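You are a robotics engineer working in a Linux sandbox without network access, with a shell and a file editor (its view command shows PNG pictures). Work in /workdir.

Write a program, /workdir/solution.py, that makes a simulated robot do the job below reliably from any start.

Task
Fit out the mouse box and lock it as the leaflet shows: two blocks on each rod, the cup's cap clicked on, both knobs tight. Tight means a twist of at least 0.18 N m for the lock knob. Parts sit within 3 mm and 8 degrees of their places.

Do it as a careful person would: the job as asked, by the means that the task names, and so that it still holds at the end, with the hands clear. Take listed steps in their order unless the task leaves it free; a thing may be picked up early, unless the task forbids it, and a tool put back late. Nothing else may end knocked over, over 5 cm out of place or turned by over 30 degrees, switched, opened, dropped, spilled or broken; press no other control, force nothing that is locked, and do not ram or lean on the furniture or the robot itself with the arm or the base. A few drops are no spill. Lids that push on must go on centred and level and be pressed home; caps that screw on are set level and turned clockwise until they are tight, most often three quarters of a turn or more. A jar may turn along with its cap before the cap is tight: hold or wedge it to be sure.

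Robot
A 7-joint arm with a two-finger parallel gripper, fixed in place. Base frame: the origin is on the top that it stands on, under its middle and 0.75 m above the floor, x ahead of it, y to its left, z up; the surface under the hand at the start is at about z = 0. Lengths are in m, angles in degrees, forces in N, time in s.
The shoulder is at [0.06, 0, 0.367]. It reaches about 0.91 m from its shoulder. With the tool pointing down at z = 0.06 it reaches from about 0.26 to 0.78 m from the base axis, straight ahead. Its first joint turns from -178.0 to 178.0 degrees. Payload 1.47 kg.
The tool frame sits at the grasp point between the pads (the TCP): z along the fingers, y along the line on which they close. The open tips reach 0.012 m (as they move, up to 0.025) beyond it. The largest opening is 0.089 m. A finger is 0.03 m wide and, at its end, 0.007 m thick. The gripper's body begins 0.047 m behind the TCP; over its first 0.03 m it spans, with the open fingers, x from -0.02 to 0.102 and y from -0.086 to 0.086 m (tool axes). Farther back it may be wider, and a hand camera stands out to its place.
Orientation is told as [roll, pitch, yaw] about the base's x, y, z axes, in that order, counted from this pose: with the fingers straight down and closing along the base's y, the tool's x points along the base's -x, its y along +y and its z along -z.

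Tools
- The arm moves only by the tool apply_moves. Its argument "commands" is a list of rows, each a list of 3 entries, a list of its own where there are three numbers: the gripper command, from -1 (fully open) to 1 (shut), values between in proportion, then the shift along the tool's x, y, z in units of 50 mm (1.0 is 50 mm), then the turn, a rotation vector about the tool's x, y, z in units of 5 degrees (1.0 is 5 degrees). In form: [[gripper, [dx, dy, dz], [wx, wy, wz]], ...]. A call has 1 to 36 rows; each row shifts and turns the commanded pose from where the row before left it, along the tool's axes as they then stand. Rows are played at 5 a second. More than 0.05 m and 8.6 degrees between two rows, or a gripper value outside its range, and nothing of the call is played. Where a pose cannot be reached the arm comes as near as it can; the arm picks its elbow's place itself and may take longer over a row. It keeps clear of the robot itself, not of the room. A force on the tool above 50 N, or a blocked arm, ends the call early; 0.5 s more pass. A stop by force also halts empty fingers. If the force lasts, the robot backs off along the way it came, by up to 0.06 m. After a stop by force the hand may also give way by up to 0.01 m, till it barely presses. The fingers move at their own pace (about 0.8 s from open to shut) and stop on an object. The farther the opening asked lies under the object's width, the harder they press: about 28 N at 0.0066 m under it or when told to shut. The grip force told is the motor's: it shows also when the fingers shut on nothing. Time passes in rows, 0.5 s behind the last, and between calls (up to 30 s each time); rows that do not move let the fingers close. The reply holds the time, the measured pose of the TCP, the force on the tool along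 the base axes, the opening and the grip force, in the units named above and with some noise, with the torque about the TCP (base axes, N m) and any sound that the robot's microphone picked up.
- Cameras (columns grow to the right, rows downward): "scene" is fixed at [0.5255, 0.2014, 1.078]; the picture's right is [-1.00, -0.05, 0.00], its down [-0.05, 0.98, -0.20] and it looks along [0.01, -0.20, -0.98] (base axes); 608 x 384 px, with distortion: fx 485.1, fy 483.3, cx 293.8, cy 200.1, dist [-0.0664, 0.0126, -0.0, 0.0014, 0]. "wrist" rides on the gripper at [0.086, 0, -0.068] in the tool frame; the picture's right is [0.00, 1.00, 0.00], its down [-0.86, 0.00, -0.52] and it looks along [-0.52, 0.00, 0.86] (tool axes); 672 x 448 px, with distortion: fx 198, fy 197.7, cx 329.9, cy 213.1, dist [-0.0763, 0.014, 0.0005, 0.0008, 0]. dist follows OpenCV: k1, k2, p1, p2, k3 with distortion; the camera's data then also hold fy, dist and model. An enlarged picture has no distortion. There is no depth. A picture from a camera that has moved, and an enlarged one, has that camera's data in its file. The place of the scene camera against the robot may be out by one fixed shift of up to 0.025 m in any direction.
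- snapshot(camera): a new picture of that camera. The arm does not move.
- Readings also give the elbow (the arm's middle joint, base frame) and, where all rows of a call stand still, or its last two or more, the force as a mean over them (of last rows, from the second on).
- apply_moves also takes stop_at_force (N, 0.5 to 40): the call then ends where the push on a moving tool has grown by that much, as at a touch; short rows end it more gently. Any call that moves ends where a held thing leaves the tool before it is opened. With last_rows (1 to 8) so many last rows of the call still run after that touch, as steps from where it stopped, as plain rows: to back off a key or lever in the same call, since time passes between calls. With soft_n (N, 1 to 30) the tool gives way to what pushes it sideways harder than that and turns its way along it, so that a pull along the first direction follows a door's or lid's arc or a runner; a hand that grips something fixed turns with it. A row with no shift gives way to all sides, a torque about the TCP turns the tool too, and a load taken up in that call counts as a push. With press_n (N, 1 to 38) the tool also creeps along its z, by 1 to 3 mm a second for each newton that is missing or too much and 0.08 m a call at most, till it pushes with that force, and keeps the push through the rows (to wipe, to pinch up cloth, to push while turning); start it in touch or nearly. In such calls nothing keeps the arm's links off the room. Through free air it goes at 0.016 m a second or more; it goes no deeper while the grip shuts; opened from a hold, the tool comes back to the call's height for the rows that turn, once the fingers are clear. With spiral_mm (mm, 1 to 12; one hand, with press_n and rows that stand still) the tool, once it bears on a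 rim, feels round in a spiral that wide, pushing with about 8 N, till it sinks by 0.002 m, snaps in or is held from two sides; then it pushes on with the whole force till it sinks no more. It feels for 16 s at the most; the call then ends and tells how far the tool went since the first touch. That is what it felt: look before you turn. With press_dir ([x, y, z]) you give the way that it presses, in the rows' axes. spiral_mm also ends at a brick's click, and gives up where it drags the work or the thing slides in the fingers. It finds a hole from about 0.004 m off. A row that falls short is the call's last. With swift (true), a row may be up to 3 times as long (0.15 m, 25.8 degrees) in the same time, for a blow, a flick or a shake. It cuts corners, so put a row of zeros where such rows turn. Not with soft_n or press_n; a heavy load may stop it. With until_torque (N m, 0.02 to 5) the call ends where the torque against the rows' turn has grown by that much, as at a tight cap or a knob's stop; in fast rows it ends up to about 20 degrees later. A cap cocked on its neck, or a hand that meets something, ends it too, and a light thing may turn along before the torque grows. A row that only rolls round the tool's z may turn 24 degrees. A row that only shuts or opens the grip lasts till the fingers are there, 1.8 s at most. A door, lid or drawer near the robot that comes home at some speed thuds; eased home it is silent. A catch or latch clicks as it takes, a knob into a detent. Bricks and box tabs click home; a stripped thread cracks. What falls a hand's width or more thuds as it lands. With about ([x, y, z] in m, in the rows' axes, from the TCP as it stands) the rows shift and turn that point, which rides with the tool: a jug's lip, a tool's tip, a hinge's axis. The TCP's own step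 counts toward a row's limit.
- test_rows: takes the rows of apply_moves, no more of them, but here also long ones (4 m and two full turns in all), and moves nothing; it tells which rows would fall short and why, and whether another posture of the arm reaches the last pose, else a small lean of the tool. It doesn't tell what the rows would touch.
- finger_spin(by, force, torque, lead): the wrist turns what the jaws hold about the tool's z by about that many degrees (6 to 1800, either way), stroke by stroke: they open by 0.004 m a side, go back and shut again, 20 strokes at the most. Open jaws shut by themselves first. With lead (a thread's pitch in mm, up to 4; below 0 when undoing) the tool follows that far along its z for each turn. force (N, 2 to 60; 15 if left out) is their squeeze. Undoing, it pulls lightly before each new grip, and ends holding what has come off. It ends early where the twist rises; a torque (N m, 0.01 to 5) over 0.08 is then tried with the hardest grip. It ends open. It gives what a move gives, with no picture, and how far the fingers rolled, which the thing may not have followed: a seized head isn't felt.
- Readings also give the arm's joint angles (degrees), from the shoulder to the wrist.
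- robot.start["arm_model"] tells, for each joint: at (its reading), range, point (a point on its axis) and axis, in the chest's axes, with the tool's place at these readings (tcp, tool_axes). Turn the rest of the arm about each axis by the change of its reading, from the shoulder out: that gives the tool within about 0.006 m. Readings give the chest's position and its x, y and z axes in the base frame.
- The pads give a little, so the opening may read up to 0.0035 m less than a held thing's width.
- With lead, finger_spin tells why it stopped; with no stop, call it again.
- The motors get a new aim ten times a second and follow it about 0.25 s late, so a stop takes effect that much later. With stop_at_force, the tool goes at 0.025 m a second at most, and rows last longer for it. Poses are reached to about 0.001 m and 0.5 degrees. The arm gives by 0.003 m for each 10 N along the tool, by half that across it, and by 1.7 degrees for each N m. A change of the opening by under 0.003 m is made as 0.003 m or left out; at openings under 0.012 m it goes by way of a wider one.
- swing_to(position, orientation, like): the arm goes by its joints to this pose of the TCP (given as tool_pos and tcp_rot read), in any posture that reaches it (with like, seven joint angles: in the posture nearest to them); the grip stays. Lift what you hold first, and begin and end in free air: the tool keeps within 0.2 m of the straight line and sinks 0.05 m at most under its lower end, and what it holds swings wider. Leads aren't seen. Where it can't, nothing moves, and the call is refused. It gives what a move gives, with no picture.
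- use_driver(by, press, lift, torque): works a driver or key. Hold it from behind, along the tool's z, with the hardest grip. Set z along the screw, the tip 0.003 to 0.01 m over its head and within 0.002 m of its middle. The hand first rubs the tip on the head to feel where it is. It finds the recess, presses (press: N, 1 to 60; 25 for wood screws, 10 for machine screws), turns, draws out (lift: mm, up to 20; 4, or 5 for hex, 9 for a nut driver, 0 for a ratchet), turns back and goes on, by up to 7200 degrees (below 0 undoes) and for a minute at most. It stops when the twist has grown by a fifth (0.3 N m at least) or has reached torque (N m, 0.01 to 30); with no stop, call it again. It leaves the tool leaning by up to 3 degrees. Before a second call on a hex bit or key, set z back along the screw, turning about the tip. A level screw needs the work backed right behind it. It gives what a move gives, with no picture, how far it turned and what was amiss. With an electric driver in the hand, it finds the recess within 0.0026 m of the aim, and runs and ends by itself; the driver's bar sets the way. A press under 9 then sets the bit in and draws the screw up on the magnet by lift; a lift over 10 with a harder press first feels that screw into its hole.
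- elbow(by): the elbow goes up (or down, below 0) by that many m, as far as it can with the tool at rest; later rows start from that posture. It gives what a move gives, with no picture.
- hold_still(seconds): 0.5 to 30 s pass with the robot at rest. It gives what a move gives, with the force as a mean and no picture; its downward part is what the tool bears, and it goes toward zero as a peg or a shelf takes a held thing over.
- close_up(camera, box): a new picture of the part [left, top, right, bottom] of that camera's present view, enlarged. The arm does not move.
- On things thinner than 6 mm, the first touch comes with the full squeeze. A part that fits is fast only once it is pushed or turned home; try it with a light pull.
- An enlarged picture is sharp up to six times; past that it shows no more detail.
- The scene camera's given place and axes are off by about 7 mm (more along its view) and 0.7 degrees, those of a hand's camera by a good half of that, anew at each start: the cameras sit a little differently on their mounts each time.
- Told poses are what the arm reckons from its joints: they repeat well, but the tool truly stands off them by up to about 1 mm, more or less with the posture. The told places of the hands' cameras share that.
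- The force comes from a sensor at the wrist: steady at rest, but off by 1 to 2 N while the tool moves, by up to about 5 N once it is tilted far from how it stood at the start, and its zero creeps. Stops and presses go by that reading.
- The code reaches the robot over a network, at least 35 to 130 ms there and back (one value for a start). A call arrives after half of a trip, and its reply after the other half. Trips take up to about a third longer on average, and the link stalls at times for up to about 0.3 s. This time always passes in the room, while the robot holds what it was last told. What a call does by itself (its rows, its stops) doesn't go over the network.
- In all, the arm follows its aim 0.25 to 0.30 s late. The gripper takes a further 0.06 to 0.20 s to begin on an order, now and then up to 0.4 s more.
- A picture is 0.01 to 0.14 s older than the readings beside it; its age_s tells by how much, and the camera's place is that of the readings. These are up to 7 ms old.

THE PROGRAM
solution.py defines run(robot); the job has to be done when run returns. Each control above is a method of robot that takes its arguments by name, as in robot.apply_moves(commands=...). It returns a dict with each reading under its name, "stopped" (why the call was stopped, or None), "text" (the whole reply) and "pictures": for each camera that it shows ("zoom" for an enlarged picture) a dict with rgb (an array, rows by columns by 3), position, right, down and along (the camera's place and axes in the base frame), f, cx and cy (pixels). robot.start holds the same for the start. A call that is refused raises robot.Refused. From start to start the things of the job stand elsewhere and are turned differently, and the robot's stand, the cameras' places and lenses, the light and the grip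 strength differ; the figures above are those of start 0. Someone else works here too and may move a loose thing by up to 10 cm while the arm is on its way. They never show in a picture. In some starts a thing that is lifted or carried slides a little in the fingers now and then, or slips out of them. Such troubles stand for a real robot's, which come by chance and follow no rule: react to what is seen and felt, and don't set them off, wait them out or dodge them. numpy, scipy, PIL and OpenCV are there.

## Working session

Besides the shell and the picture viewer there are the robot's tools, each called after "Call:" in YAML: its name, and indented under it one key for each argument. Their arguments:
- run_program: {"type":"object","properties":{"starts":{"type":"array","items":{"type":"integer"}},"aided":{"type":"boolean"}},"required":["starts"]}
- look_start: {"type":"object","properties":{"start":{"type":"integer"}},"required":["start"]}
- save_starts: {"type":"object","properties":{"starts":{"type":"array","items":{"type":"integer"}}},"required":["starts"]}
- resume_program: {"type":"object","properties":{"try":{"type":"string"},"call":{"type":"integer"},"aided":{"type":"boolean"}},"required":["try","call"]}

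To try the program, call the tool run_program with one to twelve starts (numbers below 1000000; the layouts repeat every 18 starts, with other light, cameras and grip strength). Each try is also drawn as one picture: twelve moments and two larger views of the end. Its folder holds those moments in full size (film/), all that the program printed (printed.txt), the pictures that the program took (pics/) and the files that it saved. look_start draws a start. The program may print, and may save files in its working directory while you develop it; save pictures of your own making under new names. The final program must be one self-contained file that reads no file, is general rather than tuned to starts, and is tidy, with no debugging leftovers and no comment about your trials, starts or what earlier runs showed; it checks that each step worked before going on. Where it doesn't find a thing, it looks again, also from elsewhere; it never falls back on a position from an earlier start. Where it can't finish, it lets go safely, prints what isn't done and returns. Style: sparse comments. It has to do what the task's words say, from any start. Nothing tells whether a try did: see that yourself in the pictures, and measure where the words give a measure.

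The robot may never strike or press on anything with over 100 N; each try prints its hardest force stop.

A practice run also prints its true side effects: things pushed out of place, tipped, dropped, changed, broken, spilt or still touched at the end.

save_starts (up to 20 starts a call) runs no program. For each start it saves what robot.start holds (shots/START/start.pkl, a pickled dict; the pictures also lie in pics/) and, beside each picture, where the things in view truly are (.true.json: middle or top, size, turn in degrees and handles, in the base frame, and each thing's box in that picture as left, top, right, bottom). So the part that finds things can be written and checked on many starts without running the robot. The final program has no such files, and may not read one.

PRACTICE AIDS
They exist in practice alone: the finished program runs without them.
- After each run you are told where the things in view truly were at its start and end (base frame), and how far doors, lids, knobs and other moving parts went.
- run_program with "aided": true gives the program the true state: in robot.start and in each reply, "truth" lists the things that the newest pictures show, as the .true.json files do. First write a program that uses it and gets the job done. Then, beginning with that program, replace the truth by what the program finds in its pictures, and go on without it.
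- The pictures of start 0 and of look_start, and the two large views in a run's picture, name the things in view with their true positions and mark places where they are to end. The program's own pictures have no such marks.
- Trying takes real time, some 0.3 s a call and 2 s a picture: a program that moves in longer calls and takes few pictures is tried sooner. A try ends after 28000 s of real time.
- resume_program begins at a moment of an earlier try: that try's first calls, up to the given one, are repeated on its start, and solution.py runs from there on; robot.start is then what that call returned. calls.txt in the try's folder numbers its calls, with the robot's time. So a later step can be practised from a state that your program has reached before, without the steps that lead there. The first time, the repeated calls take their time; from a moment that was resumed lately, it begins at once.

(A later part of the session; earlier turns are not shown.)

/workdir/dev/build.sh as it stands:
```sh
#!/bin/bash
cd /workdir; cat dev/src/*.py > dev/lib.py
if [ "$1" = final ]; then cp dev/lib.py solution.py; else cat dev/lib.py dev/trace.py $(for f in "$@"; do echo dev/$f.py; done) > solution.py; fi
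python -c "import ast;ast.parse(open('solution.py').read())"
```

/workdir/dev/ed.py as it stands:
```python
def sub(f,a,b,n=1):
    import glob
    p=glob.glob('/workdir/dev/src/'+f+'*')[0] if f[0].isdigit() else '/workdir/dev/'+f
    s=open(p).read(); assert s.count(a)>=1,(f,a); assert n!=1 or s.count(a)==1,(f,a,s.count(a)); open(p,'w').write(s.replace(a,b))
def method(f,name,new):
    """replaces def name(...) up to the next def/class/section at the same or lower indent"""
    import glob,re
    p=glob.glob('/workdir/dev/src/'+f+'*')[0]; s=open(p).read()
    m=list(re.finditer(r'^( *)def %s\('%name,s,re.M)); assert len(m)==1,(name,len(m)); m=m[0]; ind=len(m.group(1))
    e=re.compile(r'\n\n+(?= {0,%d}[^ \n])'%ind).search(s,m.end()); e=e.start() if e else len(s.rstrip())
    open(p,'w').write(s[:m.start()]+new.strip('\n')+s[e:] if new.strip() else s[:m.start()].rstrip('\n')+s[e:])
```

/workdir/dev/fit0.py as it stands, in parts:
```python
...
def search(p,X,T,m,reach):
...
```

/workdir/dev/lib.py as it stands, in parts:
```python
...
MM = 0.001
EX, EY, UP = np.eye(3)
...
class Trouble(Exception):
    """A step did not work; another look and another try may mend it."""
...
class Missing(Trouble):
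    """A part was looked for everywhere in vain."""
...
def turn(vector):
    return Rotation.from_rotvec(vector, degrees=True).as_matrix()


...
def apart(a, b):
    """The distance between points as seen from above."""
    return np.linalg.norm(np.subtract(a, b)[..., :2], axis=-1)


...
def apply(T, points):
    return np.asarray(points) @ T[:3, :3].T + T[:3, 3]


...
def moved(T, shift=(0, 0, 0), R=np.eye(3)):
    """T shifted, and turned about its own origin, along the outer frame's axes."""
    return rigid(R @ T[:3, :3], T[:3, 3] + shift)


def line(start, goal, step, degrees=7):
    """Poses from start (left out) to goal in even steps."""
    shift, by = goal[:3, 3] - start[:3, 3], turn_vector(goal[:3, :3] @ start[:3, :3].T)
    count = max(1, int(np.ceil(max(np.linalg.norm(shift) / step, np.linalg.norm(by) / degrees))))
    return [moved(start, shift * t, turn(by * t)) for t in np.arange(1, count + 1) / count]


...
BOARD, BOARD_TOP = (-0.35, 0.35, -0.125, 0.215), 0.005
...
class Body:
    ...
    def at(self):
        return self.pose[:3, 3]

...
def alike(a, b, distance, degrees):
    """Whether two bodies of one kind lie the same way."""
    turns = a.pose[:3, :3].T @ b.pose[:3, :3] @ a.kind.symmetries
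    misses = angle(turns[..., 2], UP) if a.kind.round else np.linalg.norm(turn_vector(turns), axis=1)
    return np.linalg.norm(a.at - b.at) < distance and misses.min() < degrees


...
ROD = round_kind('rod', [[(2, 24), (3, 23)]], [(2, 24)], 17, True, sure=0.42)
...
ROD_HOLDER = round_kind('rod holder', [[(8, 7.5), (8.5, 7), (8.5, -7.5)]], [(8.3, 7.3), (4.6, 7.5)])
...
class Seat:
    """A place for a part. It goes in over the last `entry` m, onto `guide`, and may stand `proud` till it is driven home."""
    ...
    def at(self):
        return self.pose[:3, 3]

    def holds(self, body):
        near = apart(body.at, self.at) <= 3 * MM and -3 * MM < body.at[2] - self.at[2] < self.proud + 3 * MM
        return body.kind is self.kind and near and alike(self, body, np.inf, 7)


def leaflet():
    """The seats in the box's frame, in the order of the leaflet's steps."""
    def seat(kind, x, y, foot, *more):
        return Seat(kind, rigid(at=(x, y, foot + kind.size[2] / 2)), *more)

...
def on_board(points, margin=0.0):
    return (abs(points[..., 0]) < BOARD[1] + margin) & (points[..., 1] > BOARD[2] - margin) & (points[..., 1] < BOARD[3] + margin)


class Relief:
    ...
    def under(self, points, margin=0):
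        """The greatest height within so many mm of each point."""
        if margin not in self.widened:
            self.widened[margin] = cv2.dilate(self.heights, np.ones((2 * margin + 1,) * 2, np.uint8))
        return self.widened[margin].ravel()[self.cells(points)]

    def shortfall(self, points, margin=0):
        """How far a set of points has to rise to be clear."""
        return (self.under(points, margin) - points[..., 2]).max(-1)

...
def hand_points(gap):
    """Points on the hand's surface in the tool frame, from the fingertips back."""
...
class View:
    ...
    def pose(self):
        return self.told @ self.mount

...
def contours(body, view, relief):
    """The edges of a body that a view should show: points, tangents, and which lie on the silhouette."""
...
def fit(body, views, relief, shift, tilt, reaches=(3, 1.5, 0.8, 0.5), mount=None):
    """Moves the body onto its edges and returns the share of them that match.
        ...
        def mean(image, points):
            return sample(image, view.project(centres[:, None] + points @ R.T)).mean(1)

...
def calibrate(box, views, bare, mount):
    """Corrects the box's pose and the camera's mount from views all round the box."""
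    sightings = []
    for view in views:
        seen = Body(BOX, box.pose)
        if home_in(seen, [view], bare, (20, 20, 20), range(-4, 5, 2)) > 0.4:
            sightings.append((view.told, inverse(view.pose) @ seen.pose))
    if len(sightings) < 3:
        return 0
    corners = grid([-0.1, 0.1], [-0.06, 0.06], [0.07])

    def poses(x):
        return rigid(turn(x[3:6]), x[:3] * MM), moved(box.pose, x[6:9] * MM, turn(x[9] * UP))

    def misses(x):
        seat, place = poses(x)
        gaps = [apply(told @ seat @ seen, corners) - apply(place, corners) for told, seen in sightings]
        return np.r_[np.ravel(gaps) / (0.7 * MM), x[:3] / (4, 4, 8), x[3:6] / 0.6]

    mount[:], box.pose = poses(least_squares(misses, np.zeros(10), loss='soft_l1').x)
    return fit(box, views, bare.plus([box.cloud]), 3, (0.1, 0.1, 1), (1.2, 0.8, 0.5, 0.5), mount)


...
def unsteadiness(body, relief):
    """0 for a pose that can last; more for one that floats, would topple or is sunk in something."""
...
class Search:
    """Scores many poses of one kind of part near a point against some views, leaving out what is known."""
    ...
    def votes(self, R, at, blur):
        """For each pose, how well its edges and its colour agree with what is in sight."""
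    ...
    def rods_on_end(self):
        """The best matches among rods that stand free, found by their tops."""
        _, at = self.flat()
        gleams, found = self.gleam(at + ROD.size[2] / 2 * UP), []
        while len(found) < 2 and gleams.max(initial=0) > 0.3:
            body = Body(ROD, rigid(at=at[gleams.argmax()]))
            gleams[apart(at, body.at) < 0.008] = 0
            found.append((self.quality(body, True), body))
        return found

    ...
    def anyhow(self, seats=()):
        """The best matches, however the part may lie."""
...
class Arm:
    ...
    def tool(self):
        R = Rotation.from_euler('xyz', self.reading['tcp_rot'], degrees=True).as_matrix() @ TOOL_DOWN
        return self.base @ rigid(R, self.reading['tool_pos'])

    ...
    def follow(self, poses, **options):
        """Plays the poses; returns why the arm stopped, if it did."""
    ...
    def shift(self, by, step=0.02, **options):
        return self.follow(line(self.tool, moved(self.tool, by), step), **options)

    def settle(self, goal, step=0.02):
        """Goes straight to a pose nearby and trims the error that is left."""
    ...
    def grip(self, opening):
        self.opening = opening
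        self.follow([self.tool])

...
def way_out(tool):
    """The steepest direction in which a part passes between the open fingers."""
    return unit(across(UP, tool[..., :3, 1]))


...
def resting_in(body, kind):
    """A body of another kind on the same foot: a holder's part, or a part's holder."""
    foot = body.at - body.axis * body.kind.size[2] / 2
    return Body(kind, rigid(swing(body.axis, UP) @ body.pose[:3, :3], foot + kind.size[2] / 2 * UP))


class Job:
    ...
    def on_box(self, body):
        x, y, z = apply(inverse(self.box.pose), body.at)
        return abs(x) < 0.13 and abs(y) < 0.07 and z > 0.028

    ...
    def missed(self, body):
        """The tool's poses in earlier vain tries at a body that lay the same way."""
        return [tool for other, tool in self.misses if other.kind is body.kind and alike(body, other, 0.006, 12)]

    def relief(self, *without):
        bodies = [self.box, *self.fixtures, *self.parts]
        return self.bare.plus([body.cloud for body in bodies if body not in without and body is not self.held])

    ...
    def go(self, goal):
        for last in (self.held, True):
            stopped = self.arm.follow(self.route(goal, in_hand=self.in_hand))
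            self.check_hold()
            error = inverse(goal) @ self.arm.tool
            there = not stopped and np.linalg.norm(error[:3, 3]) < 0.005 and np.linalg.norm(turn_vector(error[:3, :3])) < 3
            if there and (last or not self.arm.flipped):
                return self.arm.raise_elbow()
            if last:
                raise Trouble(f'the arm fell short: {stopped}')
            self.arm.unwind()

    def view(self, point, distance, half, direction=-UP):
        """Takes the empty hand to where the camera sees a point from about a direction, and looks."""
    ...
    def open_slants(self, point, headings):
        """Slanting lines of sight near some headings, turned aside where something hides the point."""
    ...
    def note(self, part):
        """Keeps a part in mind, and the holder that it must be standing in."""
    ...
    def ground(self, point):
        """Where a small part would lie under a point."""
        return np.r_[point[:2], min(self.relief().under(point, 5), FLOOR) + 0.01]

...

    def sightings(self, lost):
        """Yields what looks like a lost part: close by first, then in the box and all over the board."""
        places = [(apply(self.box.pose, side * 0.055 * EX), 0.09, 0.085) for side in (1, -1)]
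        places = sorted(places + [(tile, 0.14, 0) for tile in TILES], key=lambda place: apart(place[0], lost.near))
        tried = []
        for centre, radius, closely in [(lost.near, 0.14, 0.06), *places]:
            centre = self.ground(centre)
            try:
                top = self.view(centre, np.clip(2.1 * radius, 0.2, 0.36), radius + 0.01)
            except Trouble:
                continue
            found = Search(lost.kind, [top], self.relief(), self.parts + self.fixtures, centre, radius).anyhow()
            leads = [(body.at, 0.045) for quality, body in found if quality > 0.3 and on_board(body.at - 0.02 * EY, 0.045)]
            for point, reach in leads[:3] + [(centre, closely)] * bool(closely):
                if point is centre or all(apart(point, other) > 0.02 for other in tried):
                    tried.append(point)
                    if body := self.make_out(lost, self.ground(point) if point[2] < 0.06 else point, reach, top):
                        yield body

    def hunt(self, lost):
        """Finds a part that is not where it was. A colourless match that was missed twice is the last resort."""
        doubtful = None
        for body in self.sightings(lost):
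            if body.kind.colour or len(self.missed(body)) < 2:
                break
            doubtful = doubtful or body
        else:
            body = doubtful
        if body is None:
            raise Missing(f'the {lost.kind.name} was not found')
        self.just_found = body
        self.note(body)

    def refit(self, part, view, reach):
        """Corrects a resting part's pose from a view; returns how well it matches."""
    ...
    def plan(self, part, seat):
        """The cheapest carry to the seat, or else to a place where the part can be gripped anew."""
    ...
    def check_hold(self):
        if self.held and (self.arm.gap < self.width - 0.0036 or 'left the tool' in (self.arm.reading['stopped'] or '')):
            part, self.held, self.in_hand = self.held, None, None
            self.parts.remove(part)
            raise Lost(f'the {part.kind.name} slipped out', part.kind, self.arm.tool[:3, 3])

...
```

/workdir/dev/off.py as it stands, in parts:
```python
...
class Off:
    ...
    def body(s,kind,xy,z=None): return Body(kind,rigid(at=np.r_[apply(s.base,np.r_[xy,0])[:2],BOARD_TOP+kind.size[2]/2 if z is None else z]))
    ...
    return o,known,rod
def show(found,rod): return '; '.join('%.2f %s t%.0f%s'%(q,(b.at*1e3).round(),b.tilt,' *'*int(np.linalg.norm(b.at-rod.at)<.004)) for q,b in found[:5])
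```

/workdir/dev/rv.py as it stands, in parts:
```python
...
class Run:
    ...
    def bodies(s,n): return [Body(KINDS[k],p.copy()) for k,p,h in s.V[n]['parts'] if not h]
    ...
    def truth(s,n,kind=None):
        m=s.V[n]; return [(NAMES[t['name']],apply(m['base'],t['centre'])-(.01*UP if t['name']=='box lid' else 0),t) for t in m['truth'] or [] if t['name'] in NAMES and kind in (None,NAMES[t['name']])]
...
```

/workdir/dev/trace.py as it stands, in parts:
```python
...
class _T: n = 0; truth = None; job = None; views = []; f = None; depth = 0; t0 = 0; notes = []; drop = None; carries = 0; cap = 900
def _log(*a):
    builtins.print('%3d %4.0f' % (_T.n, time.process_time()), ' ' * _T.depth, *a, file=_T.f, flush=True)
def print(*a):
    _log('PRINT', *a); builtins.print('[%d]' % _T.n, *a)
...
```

```bash
cd /workdir; ls runs/039_start90009 | head -20; cat runs/039_start90009/printed.txt | head -40; ls runs | tail -50 | tr '\n' ' '; cat dev/t_hunt.py | head -60
```

```text
calls.txt
film
film.png
pics
printed.txt
solution.py
the rod slipped out
the rod slipped out
the rod was not found
Not done: rod, block, block, block, block, cup, cap, lid, knob, knob
034_start60 034_start61 034_start62 034_start63 034_start64 034_start65 034_start66 034_start67 034_start68 034_start69 035_start70 035_start71 035_start72 035_start73 035_start74 035_start75 035_start76 035_start77 035_start78 035_start79 035_start80 035_start81 036_start76 037_start76 038_start82 038_start83 038_start84 038_start85 038_start86 038_start87 038_start88 038_start89 038_start90 038_start91 038_start92 038_start93 039_start180004 039_start1804 039_start360005 039_start3605 039_start540006 039_start5406 039_start720007 039_start7207 039_start900008 039_start90009 039_start9008 039_start909 040_start360005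 040_start90009 import sys,re; sys.path.insert(0,'/workdir/dev')
from rv import *
from multiprocessing import Pool
def cases(prefix):
    for d in sorted(glob.glob('/workdir/runs/%s*'%prefix)):
        r=Run(d); ns=sorted(r.V)
        for l in open(d+'/log.txt'):
            m=re.search(r"inspect \('(\w+)', array\(\[(.*)\]\), ([\d.]+)\)",l)
            if m:
                n=int(l.split()[0]); vs=[k for k in ns if k>n][:3]; top=[k for k in ns if k<=n and r.V[k]['caller'][-2]=='hunt'][-1:]
                yield d,m.group(1),np.array(eval('['+m.group(2)+']'))*MM,float(m.group(3)),top+vs
def one(c):
    d,name,p,rad,vs=c; r=Run(d); kind=KINDS[name]; n=vs[-1]; t0=time.time()
    known=r.bodies(n); tr=[(q,t) for k in vs for _,q,t in r.truth(k,kind) if all(np.linalg.norm(q-b.at)>.007 for b in known if b.kind is kind)]
    known=[b for b in known if b.kind is not ROD or b.tilt<10]; rel=r.relief(n,known)
    seats=[replace(s,pose=r.V[n]['box']@s.pose) for s in leaflet() if s.kind is kind]; seats=[s for s in seats if apart(s.at,p)<rad+.03 and not any(s.holds(b) for b in known)]
    p=np.r_[p[:2],min(rel.under(p,5),FLOOR)+.01]
    f=Search(kind,[r.view(k) for k in vs],rel,known,p,max(rad,.045)).anyhow(seats)
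    if not tr: return '%s %d %s no truth'%(d[-2:],n,name)
    q,t=min(tr,key=lambda x:apart(x[0],p)); inside=apart(q,p)<max(rad,.045)
    tol={LID:.01,BAFFLE:.007}.get(kind,.004); sure=min(kind.sure,.5)
    def dt(b): return min(abs(b.tilt-t['tilt']),abs(180-b.tilt-t['tilt']) if kind.either_way_up else 99)
    good=[(s,b) for s,b in f if np.linalg.norm(b.at-q)<tol and dt(b)<12]; bad=[(s,b) for s,b in f if np.linalg.norm(b.at-q)>tol or dt(b)>12]
    g=good[0][0] if good else -1; b=bad[0][0] if bad else -1
    ok=(g>b and g>sure) if inside or g>b and g>sure else b<sure
    return '%s %s %3d %-6s %s true %s t%3d good %.2f %s bad %.2f %s  %.0fs'%('  ' if ok else 'XX',d[-2:],n,name,'in ' if inside else 'out',(q*1e3).round().astype(int),t['tilt'],g,'%s dt%.0f'%(((good[0][1].at-q)*1e3).round(1),dt(good[0][1])) if good else '',b,'%s t%.0f'%((bad[0][1].at*1e3).round().astype(int),bad[0][1].tilt) if bad else '',time.time()-t0)
if __name__=='__main__':
    cv2.setNumThreads(1)
    cs=[c for c in cases(sys.argv[1]) if len(sys.argv)<3 or c[1] in sys.argv[2:]]
    with Pool(int(__import__('os').environ.get('NP',4))) as P: res=P.map(one,cs,1)
    open('/workdir/dev/out/hunt.txt','w').write('\n'.join(res)+'\n'); print(len(res),'cases; wrong',sum(x.startswith('XX') for x in res))
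```

```bash
cd /workdir; export OMP_NUM_THREADS=1 OPENBLAS_NUM_THREADS=1; for d in runs/0{2[5-9],3[0-5]}_*; do [ -f $d/log.txt ] && [ -f $d/views.pkl ] && c=$(grep -c "inspect ('rod'" $d/log.txt) && [ $c -gt 0 ] && echo -n "$(basename $d):$c:$(ls $d/pics | grep -c zoom.png) "; done; echo; grep -h -A12 "inspect ('rod'" runs/035_start75/log.txt | cut -c1-200 | head -40
```

```text
031_start48:2:260 031_start49:5:58 031_start50:2:263 031_start51:56:253 031_start52:7:116 031_start53:7:77 031_start54:30:172 031_start55:6:78 031_start56:5:87 031_start57:8:112 035_start75:1:87 
117   21   inspect ('rod', array([-183.2,  -76.5,   30. ]), 0.06)
119   22    . apply 13  [-182.4  -58.9  147.6] F [-0.4, -0.3, -0.4] gap 88.8 J [3, 4, 16, 146, 10, 34, 55] el 0.66 
120   22    look -> pic 120 f 439
122   22    . apply 29  [-196.5  -97.4  146.3] F [-0.1, 0.1, -0.3] gap 88.8 J [-2, 0, 17, 158, 0, 11, -134] el 0.66 
123   22    look -> pic 123 f 440
125   22    . apply 11  [-196.9  -85.   147.9] F [0.0, 0.2, -0.3] gap 88.8 J [2, 4, 16, 145, -13, 36, -44] el 0.66 
126   22    look -> pic 126 f 443
126   23    best -> rod standing n=9153 0.34 [-184.  -77.   44.] t0; 0.26 [-181.  -82.   29.] t0; -0.54 [-186. -140.    3.] t90; -0.58 [-207. -140.    3.] t90
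126   26    best -> rod fallen n=78000 0.63 [-184.  -77.   30.] t2; 0.48 [-184.  -77.   39.] t2; 0.44 [-184.  -77.   42.] t2; -0.29 [-112.  -77.   25.] t82; -1.71 [-243. -130.   14.] t55
126   26   inspect -> 0.63 rod [-183.5  -77.2   29.8] tilt 2.4 
126   26   note -> rod [-183.5  -77.2   29.8] tilt 2.4 
126   26  hunt -> rod [-183.5  -77.2   29.8] tilt 2.4 
126   26  fetch rod [-183.5  -77.2   29.8] tilt 2.4 
```

```bash
cd /workdir; export OMP_NUM_THREADS=1 OPENBLAS_NUM_THREADS=1; cat > dev/t_rodreg.py <<'E'
import sys,re; sys.path.insert(0,'/workdir/dev')
from rv import *
import lib, lib_old
from multiprocessing import Pool
def cases(prefixes):
    for d in sorted(x for p in prefixes for x in glob.glob('/workdir/runs/%s*'%p)):
        r=Run(d); ns=sorted(r.V); k=0
        for l in open(d+'/log.txt'):
            m=re.search(r"inspect \('rod', array\(\[(.*)\]\), ([\d.]+)\)",l)
            if m:
                n=int(l.split()[0]); vs=[k for k in ns if k>n and 'inspect' in r.V[k]['caller']][:3]; top=[k for k in ns if k<=n and r.V[k]['caller'][-2]=='sightings'][-1:]
                k+=1
                if len(top+vs)>=3 and k<=14: yield d,np.array(eval('['+m.group(1)+']'))*MM,float(m.group(2)),top+vs
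def one(c):
    d,p,rad,vs=c; r=Run(d); n=vs[-1]; known=r.bodies(n); rel=r.relief(n,known)
    tr=[(q,t) for k in vs for _,q,t in r.truth(k,ROD) if all(np.linalg.norm(q-b.at)>.007 for b in known if b.kind is ROD)]
    seats=[replace(s,pose=r.V[n]['box']@s.pose) for s in leaflet() if s.kind is ROD]; seats=[s for s in seats if apart(s.at,p)<rad+.03 and not any(s.holds(b) for b in known)]
    seats+=[Seat(ROD,resting_in(b,ROD).pose,b.kind.size[2],b.kind) for b in known if b.kind is ROD_HOLDER and apart(b.at,p)<rad+.03 and all(apart(o.at,b.at)>.015 for o in known if o.kind is ROD)]
    out=[]; views=[r.view(k) for k in vs]
    for old in (1,0):
        S=Search(ROD,views,rel,known,p,rad)
        if old:
            S.rods_on_end=lambda:[]; S.quality=lambda b,f,S=S:oldq(S,b,f)
        f=S.anyhow(seats); f=[x for x in f if not any(alike(x[1],b,.01,20) for b in known if b.kind is ROD)]
        out.append('; '.join('%.2f %s t%.0f'%(q,(b.at*1e3).round().astype(int),b.tilt) for q,b in f[:1]))
    t=min(tr,key=lambda x:apart(x[0],p)) if tr else None
    return '%s %3d old %-32s new %-32s true %s'%(d[-11:],n,out[0],out[1],t and '%s t%d'%((t[0]*1e3).round().astype(int),t[1]['tilt']))
def oldq(self, body, flat):
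    share = fit(body, self.views, self.relief, *(((2, 2, 0.1), (0.05, 0.05, 2)) if flat else (2, 4)), (2, 1, 0.6))
    edges, colour = self.votes(body.pose[None, :3, :3], body.at[None], 0.6 * MM)[:, 0]
    if body.tilt > 30: share *= min(1, colour / 0.6)
    in_sight = np.mean([len(contours(body, view, self.relief)[0]) for view in self.views])
    share *= np.clip(edges / 0.3, 0, 1) * min(1, in_sight / 40)
    return share - 0.05 * (not flat) - unsteadiness(body, self.relief)
if __name__=='__main__':
    cv2.setNumThreads(1); cs=list(cases(sys.argv[1:]))
    with Pool(2) as P:
        for x in P.imap(one,cs): print(x,flush=True)
E
timeout 560 python dev/t_rodreg.py 031_ 035_start75
```

```text
031_start48 885 old 0.60 [-20 -42  40] t74           new 0.60 [-20 -42  40] t74           true [-19 -42  41] t107
031_start48 894 old 0.70 [-20 -42  41] t73           new 0.70 [-20 -42  41] t73           true [-19 -42  41] t107
031_start49 127 old 0.62 [-156  -78   29] t0         new 0.82 [-156  -78   29] t0         true [-157  -78   28] t0
031_start49 136 old 0.73 [-156  -78   29] t0         new 0.89 [-156  -78   29] t0         true [-157  -78   28] t0
031_start49 178 old 0.46 [-386 -146   19] t69        new 0.46 [-386 -146   19] t69        true [-234  -75   42] t0
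031_start49 187 old 0.47 [-368 -161   52] t58        new 0.47 [-368 -161   52] t58        true [-234  -75   42] t0
031_start49 196 old 0.73 [-233  -74   44] t0         new 0.89 [-233  -74   44] t0         true [-234  -75   42] t0
031_start50 900 old 0.58 [-64  63  34] t90           new 0.58 [-64  63  34] t90           true [ -84 -101    8] t90
031_start51 249 old 0.47 [-52 -52  32] t90           new 0.47 [-52 -52  32] t90           true [-52 -52  33] t90
031_start51 259 old 0.58 [-52 -53  33] t90           new 0.58 [-52 -53  33] t90           true [-52 -52  33] t90
031_start51 280 old 0.56 [-52 -50  30] t83           new 0.56 [-52 -50  30] t83           true [-51 -50  33] t90
031_start51 290 old 0.60 [-52 -50  31] t82           new 0.60 [-52 -50  31] t82           true [-51 -50  33] t90
031_start51 311 old 0.55 [-62 -47  30] t82           new 0.55 [-62 -47  30] t82           true [-62 -46  33] t90
031_start51 321 old 0.61 [-62 -47  33] t90           new 0.61 [-62 -47  33] t90           true [-62 -46  33] t90
031_start51 343 old 0.58 [-59 -44  32] t90           new 0.58 [-59 -44  32] t90           true [-58 -44  33] t90
031_start51 353 old 0.66 [-59 -45  32] t90           new 0.66 [-59 -45  32] t90           true [-58 -44  33] t90
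031_start51 374 old 0.54 [-51 -45  32] t90           new 0.54 [-51 -45  32] t90           true [-50 -45  33] t90
031_start51 384 old 0.64 [-51 -45  32] t90           new 0.64 [-51 -45  32] t90           true [-50 -45  33] t90
031_start51 406 old 0.71 [-55 -44  33] t90           new 0.71 [-55 -44  33] t90           true [-55 -43  33] t90
031_start51 415 old 0.71 [-55 -44  33] t90           new 0.71 [-55 -44  33] t90           true [-55 -43  33] t90
031_start51 428 old 0.06 [-17 -28  41] t90           new 0.17 [25 18 54] t0               true [-55 -43  33] t90
031_start51 441 old 0.56 [-54 -44  32] t90           new 0.56 [-54 -44  32] t90           true [-55 -43  33] t90
031_start52 270 old 0.67 [-185  -75   29] t0         new 0.85 [-185  -75   29] t0         true [-186  -75   30] t0
031_start52 292 old 0.75 [-198  -75   21] t59        new 0.75 [-198  -75   21] t59        true [-198  -74   21] t121
031_start52 301 old 0.78 [-197  -75   22] t58        new 0.78 [-197  -75   22] t58        true [-198  -74   21] t121
031_start52 347 old 0.06 [-109    2   63] t2         new 0.03 [-79  73  35] t54           true [-158 -115    9] t90
031_start52 356 old 0.67 [-157 -116    8] t90        new 0.67 [-157 -116    8] t90        true [-158 -115    9] t90
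031_start52 386 old 0.51 [-224  178    8] t90        new 0.51 [-224  178    8] t90        true [-225  179    9] t90
031_start52 395 old 0.78 [-224  178    8] t90        new 0.78 [-224  178    8] t90        true [-225  179    9] t90
031_start53 178 old 0.17 [ -2 -54  47] t30           new 0.17 [ -2 -54  47] t30           true [-152  -75   29] t0
031_start53 187 old 0.53 [ -90 -154   47] t82        new 0.69 [-152  -75   29] t0         true [-152  -75   29] t0
031_start53 199 old 0.52 [-152  -74   29] t0         new 0.73 [-152  -74   29] t0         true [-152  -75   29] t0
031_start53 208 old 0.50 [-152  -74   29] t0         new 0.75 [-152  -74   29] t0         true [-152  -75   29] t0
031_start53 253 old 0.65 [-205  -10    8] t90        new 0.65 [-205  -10    8] t90        true [-204  -11    8] t90
031_start53 282 old 0.27 [188  87  12] t90           new 0.27 [188  87  12] t90           true [140 121   8] t90
031_start53 291 old 0.71 [140 121   8] t90           new 0.71 [140 121   8] t90           true [140 121   8] t90
031_start54 215 old 0.88 [-116 -101    8] t90        new 0.88 [-116 -101    8] t90        true [-115 -102    8] t90
031_start54 248 old -0.07 [ 17 -73  22] t77          new -0.07 [ 17 -73  22] t77          true [-115 -102    8] t90
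031_start54 257 old 0.87 [-116 -101    8] t90        new 0.87 [-116 -101    8] t90        true [-115 -102    8] t90
031_start54 278 old 0.04 [-11 -75  28] t73           new 0.04 [-11 -75  28] t73           true [-115 -102    8] t90
031_start54 287 old 0.87 [-116 -101    8] t90        new 0.87 [-116 -101    8] t90        true [-115 -102    8] t90
031_start54 309 old 0.75 [-126 -106    8] t90        new 0.75 [-126 -106    8] t90        true [-125 -106    8] t90
031_start54 330 old 0.28 [-21 -74  30] t56           new 0.28 [-21 -74  30] t56           true [-127 -107    8] t90
031_start54 339 old 0.72 [-128 -106    8] t90        new 0.72 [-128 -106    8] t90        true [-127 -107    8] t90
031_start54 359 old 0.76 [-133 -108    8] t90        new 0.76 [-133 -108    8] t90        true [-132 -108    8] t90
031_start54 382 old 0.72 [-133 -108    8] t90        new 0.72 [-133 -108    8] t90        true [-133 -109    8] t90
031_start54 405 old 0.14 [ -9 -58  34] t90           new 0.14 [ -9 -58  34] t90           true [-136 -109    8] t90
031_start54 416 old 0.63 [-137 -108    8] t90        new 0.63 [-137 -108    8] t90        true [-136 -109    8] t90
031_start54 432 old -3.52 [-85  11  91] t45          new -0.21 [-98  14  55] t0           true [-136 -109    8] t90
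031_start54 442 old -1.39 [-109   53   73] t36       new 0.09 [-20  16  55] t0            true [-136 -109    8] t90
031_start55 196 old -1.21 [ 43 -78  30] t90          new -1.21 [ 43 -78  30] t90          true [-122 -105    8] t90
031_start55 205 old 0.78 [-121 -104    8] t90        new 0.78 [-121 -104    8] t90        true [-122 -105    8] t90
031_start55 257 old 0.59 [ -3 181   8] t90           new 0.59 [ -3 181   8] t90           true [ -1 179   8] t90
031_start55 266 old 0.81 [ -1 180   8] t90           new 0.81 [ -1 180   8] t90           true [ -1 179   8] t90
031_start55 288 old 0.60 [ -1 176   8] t90           new 0.60 [ -1 176   8] t90           true [ -1 175   8] t90
031_start55 297 old 0.71 [  0 176   8] t90           new 0.71 [  0 176   8] t90           true [ -1 175   8] t90
031_start56 223 old 0.84 [ -83 -105    8] t90        new 0.84 [ -83 -105    8] t90        true [ -83 -104    7] t90
031_start56 259 old 0.91 [ -83 -105    8] t90        new 0.91 [ -83 -105    8] t90        true [ -83 -104    7] t90
031_start56 288 old 0.60 [168 180   8] t90           new 0.60 [168 180   8] t90           true [167 181   7] t90
031_start56 297 old 0.83 [166 181   8] t90           new 0.83 [166 181   8] t90           true [167 181   7] t90
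031_start56 347 old 0.67 [-205  -77   17] t67        new 0.67 [-205  -77   17] t67        true [-204  -77   16] t113
031_start57 264 old 0.73 [-119  -90   21] t51        new 0.73 [-119  -90   21] t51        true [-118  -88   21] t55
031_start57 299 old 0.78 [-119  -91   21] t53        new 0.78 [-119  -91   21] t53        true [-118  -88   21] t55
031_start57 321 old 0.84 [-87 -92   8] t90           new 0.84 [-87 -92   8] t90           true [-86 -91   8] t90
031_start57 350 old 0.62 [  1 180   8] t90           new 0.62 [  1 180   8] t90           true [  2 180   8] t90
031_start57 369 old 0.25 [  9 205   8] t90           new 0.25 [  9 205   8] t90           true [-22 124   8] t90
031_start57 378 old 0.29 [  9 205   8] t90           new 0.29 [  9 205   8] t90           true [-22 124   8] t90
031_start57 387 old 0.54 [-23 123   8] t90           new 0.54 [-23 123   8] t90           true [-22 124   8] t90
031_start57 396 old 0.62 [-22 123   8] t90           new 0.62 [-22 123   8] t90           true [-22 124   8] t90
035_start75 126 old 0.63 [-184  -77   30] t2         new 0.81 [-184  -77   30] t2         true None
```

```bash
cd /workdir; cat dev/src/40_arm.py
```

```text
# ---------------------------------------------------------------- the arm

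class Arm:
    """The robot's controls in the bench frame. Every move starts from the measured pose."""

    def __init__(self, robot):
        self.robot, self.reading = robot, robot.start
        self.base, self.mount = np.eye(4), np.eye(4)
        self.opening, self.clicked = FULL_GAP, False
        self.lens = robot.start['pictures']['wrist']
        self.camera = inverse(self.tool) @ View(self.lens, self.base).pose
        model = robot.start['arm_model']
        _, shoulder, _, elbow, _, wrist, _ = np.array(model['point'])
        z, hand = np.array(model['axis'][6]), model['tcp'] - wrist
        self.shoulder = shoulder + robot.start['chest position']
        self.upper_arm, self.forearm = np.linalg.norm([elbow - shoulder, wrist - elbow], axis=1)
        self.hand_length, self.hand_offset = abs(hand @ z), np.linalg.norm(across(hand, z))

    @property
    def tool(self):
        R = Rotation.from_euler('xyz', self.reading['tcp_rot'], degrees=True).as_matrix() @ TOOL_DOWN
        return self.base @ rigid(R, self.reading['tool_pos'])

    @property
    def gap(self):
        return self.reading['finger_gap']

    @property
    def flipped(self):
        """Whether the wrist has turned over, which takes the arm out of the postures that are planned with."""
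        return abs(self.reading['joint angles'][4]) > 95

    def posture(self, at, z):
        """With the elbow up: the tool's x with the last joint at zero, the wrist's reach, twist and bend, and the elbow."""
        shoulder, flange = apply(self.base, self.shoulder), at - self.hand_length * z
        side = unit(np.cross(UP, flange - shoulder))
        hinge = side
        for _ in range(3):
            wrist = flange - self.hand_offset * unit(np.cross(z, hinge))
            reach, direction = np.linalg.norm(wrist - shoulder, axis=-1, keepdims=True), unit(wrist - shoulder)
            along = (self.upper_arm ** 2 - self.forearm ** 2 + reach ** 2) / (2 * reach)
            rise = np.sqrt((self.upper_arm ** 2 - along ** 2).clip(0))
            elbow = shoulder + along * direction + rise * unit(np.cross(direction, side))
            hinge = np.cross(unit(wrist - elbow), z)
            hinge = unit(hinge * np.sign(dot(hinge, side) + 0.1)[..., None] + 0.15 * side)
        bend = 90 - angle(np.cross(side, wrist - elbow), z)
        return unit(np.cross(z, hinge)), reach[..., 0], angle(hinge, side), bend, elbow

    def rolled(self, at, z, roll):
        """The tool's orientation for a direction of the fingers and an angle of the last joint."""
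        outward, roll = self.posture(at, z)[0], np.radians(roll)
        x = outward * np.cos(roll) + np.cross(z, outward) * np.sin(roll)
        return np.stack([x, np.cross(z, x), z], -1)

    def roll(self, at, R):
        outward = self.posture(at, R[..., 2])[0]
        return np.degrees(np.arctan2(-dot(outward, R[..., 1]), dot(outward, R[..., 0])))

    def strain(self, at, R):
        """How awkward poses are for the arm; infinite where they are out of its range."""
        roll, (_, reach, twist, bend, _) = self.roll(at, R), self.posture(at, R[..., 2])
        slack = self.upper_arm + self.forearm - reach
        cost = ((0.21 - reach).clip(0) / 0.04) ** 2 + ((0.06 - slack).clip(0) / 0.025) ** 2
        cost += ((twist - np.clip((reach - 0.18) * 250, 0, 45)).clip(0) / 25) ** 2 + ((22 - bend).clip(0) / 12) ** 2
        cost += ((abs(roll) - 120).clip(0) / 25) ** 2 + (roll / 400) ** 2 + abs(roll - self.reading['joint angles'][6]) / 1500
        return np.where((reach > 0.14) & (slack > 0.008) & (abs(roll) < 160), cost, np.inf)

    def route(self, start, goal, relief, points, clearance, floor, step):
        """Poses from start to goal that keep some points of the tool above the relief and the last joint in range."""
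        pivot = apply(self.base, self.shoulder) * [1, 1, 0]
        ends = np.array([start, goal])
        at, z = ends[:, :3, 3] - pivot, ends[:, :3, 2]
        rolls = self.roll(ends[:, :3, 3], ends[:, :3, :3])
        if np.allclose(start, self.tool):
            rolls[0] += 360 * round((self.reading['joint angles'][6] - rolls[0]) / 360)
        bearings = np.unwrap(np.arctan2(at[:, 1], at[:, 0]))
        count = int(max(apart(*at) / 0.008, abs(rolls[1] - rolls[0]) / 4, angle(*z) / 3)) + 2
        t = np.linspace(0, 1, count)[:, None]

        def between(a, b):
            return a + (b - a) * t

        bearing = between(*bearings)
        at = pivot + np.c_[between(*apart(at, 0)) * np.c_[np.cos(bearing), np.sin(bearing)], between(*at[:, 2])]
        R = self.rolled(at, unit(between(*z)), between(*rolls))
        swept = points @ R.transpose(0, 2, 1) + at[:, None]
        heights = at[:, 2] + np.maximum(relief.shortfall(swept, 10) + clearance, floor - swept[..., 2].min(1)).clip(0)
        heights = np.minimum(np.maximum.accumulate(heights), np.maximum.accumulate(heights[::-1])[::-1])
        at[:, 2] = (heights - 0.012 * abs(np.arange(count) - np.arange(count)[:, None])).max(1)
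        corners = [start, *map(rigid, R, at), goal]
        fine = [pose for a, b in zip(corners, corners[1:]) for pose in line(a, b, step / 4, 2)]
        poses = [start]
        for pose, following in zip(fine, fine[1:]):
            jump = inverse(poses[-1]) @ following
            corner = np.linalg.norm(np.cross(pose[:3, 3] - poses[-1][:3, 3], unit(following[:3, 3] - poses[-1][:3, 3]))) > 0.002
            if corner or np.linalg.norm(jump[:3, 3]) > step or np.linalg.norm(turn_vector(jump[:3, :3])) > 8:
                poses.append(pose)
        return poses[1:] + [goal]

    def rows(self, poses, start):
        command = float(np.clip(1 - 2 * self.opening / FULL_GAP, -1, 1))
        steps = [inverse(a) @ b for a, b in zip([start, *poses], poses)]
        return [[command, (step[:3, 3] / 0.05).tolist(), (turn_vector(step[:3, :3]) / 5).tolist()] for step in steps]

    def reaches(self, poses):
        poses = [poses[i] for i in np.unique(np.linspace(0, len(poses) - 1, 36).astype(int))]
        try:
            return 'would fall short' not in self.robot.test_rows(commands=self.rows(poses, self.tool))
        except self.robot.Refused:
            return False

    def follow(self, poses, **options):
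        """Plays the poses; returns why the arm stopped, if it did."""
        rows = self.rows(poses, self.tool)
        for i in range(0, len(rows), 36):
            self.reading = self.robot.apply_moves(commands=rows[i:i + 36], **options)
            self.clicked |= any(sound in self.reading['text'] for sound in ('heard: snap', 'heard: click'))
            if self.reading['stopped']:
                return self.reading['stopped']
        return None

    def shift(self, by, step=0.02, **options):
        return self.follow(line(self.tool, moved(self.tool, by), step), **options)

    def settle(self, goal, step=0.02):
        """Goes straight to a pose nearby and trims the error that is left."""
        for _ in range(3):
            stopped = self.follow(line(self.tool, goal, step))
            error = inverse(goal) @ self.tool
            if stopped or (np.linalg.norm(error[:3, 3]) < 0.35 * MM and np.linalg.norm(turn_vector(error[:3, :3])) < 0.25):
                return stopped
        return None

    def bear_down(self, poses, force, **options):
        """Plays the poses while pushing straight down."""
        return self.follow(poses, press_n=force, press_dir=(-self.tool[2, :3]).tolist(), **options)

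    def grip(self, opening):
        self.opening = opening
        self.follow([self.tool])

    def raise_elbow(self):
        tool = self.tool
        sag = self.posture(tool[:3, 3], tool[:3, 2])[-1][2] - apply(self.base, self.reading['elbow'])[2]
        if sag > 0.03:
            self.reading = self.robot.elbow(by=float(sag))

    def unwind(self):
        """Lifts the hand and brings the arm into a plain posture, with the fingers down."""
        self.shift(max(0.0, 0.25 - self.tool[2, 3]) * UP, 0.03)
        at = np.array(self.reading['tool_pos']) * [1, 1, 0]
        bearing = float(np.degrees(np.arctan2(at[1], at[0])))
        try:
            self.reading = self.robot.swing_to(position=(unit(at) * 0.45 + 0.32 * UP).tolist(), orientation=[0, 0, bearing + 180],
                                               like=[bearing, 0, 0, 115, 0, 65, 0])
        except self.robot.Refused:
            self.raise_elbow()

    def look(self, point=None, half=None, held=None):
        """A view from the hand: all of it, or enlarged to reach so far from a point."""
        height, width = self.lens['rgb'].shape[:2]
        box = np.array([0, 0, width, height])
        if point is not None:
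            v = apply(inverse(self.tool @ self.camera @ self.mount), point)
            depth = max(v[2], 0.03)
            slope = (v[:2] / depth).clip(-1.6, 1.6)
            bend = np.polyval([self.lens['dist'][1], self.lens['dist'][0], 1], slope @ slope)
            reach = half * self.lens['f'] / depth * np.sqrt(1 + slope @ slope)
            size = np.clip(reach, height / 12, height / 2) * np.array([width / height, 1])
            centre = np.clip(slope * bend * self.lens['f'] + [self.lens['cx'], self.lens['cy']], size, box[2:] - size)
            box = np.r_[centre - size, centre + size]
        picture = self.robot.close_up(camera='wrist', box=[int(round(edge)) for edge in box])['pictures']['zoom']
        return View(picture, self.base, self.mount, self.tool, self.gap, held)
```

```bash
cd /workdir; cat > /tmp/e.py <<'E'
import sys; sys.path.insert(0,'/workdir/dev')
from ed import *
sub('35',"while len(found) < 2 and gleams","while len(found) < 3 and gleams")
sub('60',"def sightings(self, lost):","def sightings(self, lost, aslant):")
sub('60',"""            centre = self.ground(centre)
            try:
                top = self.view(centre, np.clip(2.1 * radius, 0.2, 0.36), radius + 0.01)
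""","""            centre = self.ground(centre)
            direction = self.open_slants(centre, [120])[0] if aslant else -UP
            try:
                top = self.view(centre, np.clip(2.1 * radius, 0.2, 0.36), radius + 0.01, direction)
""")
method('60','hunt','''    def hunt(self, lost):
        """Finds a part that is not where it was. A colourless match that was missed twice is the last resort."""
        for aslant in (False, True):
            doubtful = None
            for body in self.sightings(lost, aslant):
                if body.kind.colour or len(self.missed(body)) < 2:
                    break
                doubtful = doubtful or body
            else:
                body = doubtful
            if body:
                self.just_found = body
                return self.note(body)
        raise Missing(f'the {lost.kind.name} was not found')
''')
sub('60',"raise Trouble(f'the arm fell short: {stopped}')","raise Trouble(f'the arm was stopped: {stopped}' if stopped else 'the arm fell short')")
E
python /tmp/e.py; cat > dev/drop3.py <<'E'

# stands each rod on the board once (development only)
_T.cap = 900; _T.stood = 0; _T.rng = None
_open2 = Job.open_seats
Job.open_seats = lambda s: [seat for seat in _open2(s) if seat.kind in (ROD,)]
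_deliver3 = Job.deliver
def _dl3(s, plan):
    if _T.rng is None: _T.rng = np.random.default_rng(int(s.robot.start['pictures']['wrist']['rgb'].astype(np.int64).sum()))
    key = ('rod', int(np.sign(plan.seat.at[0])))
    if plan.part.kind is ROD and s.on_box(plan.seat) and key not in _T.__dict__.get('keys', ()):
        _T.keys = _T.__dict__.get('keys', ()) + (key,)
        arm, relief = s.arm, s.relief(); R = arm.tool[:3, :3]; at0 = apply(arm.tool, s.in_hand.at)
        for i in range(400):
            d = turn(_T.rng.uniform(0, 360) * UP) @ EX * _T.rng.uniform(0.018, 0.05 + i * 0.0002)
            p = np.r_[(at0 + d)[:2], BOARD_TOP + ROD.size[2] / 2]; goal = moved(arm.tool, p - at0)
            if on_board(p, -0.008) and relief.under(p, 6) < BOARD_TOP + MM and relief.shortfall(apply(goal, hand_points(0.022)), 3) < -0.002: break
        else:
            builtins.print('no spot'); return _deliver3(s, plan)
        s.go(moved(goal, 0.04 * UP)); arm.settle(moved(goal, 0.01 * UP)); arm.shift(-0.015 * UP, 0.002, stop_at_force=2)
        arm.grip(0.012); arm.grip(0.02); arm.follow(line(arm.tool, moved(arm.tool, 0.02 * way_out(arm.tool)), 0.01)); arm.shift(0.06 * UP); arm.grip(0)
        arm.shift(np.r_[_T.rng.normal(0, 0.025, 2), 0])
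        _log('INJECT stood at', p * 1e3); builtins.print('[%d] INJECT stood at' % _T.n, p * 1e3, 'slant only' * (len(_T.keys) == 2))
        _T.noplain = len(_T.keys) == 2
        s.check_hold()
    return _deliver3(s, plan)
Job.deliver = _dl3
_sight = Job.sightings
def _sg(s, lost, aslant):
    if not aslant and getattr(_T, 'noplain', False):
        _T.noplain = False; return iter(())
    return _sight(s, lost, aslant)
Job.sightings = _sg
E
dev/build.sh drop3; grep -n "def on_board" -A6 dev/lib.py; grep -n "class Body" -B2 -A12 dev/lib.py
```

```text
361:def on_board(points, margin=0.0):
362-    return (abs(points[..., 0]) < BOARD[1] + margin) & (points[..., 1] > BOARD[2] - margin) & (points[..., 1] < BOARD[3] + margin)
363-
364-
365-class Relief:
366-    """A height map of the bench and what stands on it."""
367-    LOW, SHAPE = np.array([-0.7, -0.45]), (1250, 900)
200-
201-@dataclass(eq=False)
202:class Body:
203-    kind: Kind
204-    pose: np.ndarray
205-
206-    @property
207-    def at(self):
208-        return self.pose[:3, 3]
209-
210-    @property
211-    def axis(self):
212-        flipped = self.kind.either_way_up and self.pose[2, 2] < 0
213-        return self.pose[:3, 2] * (-1 if flipped else 1)
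214-
```

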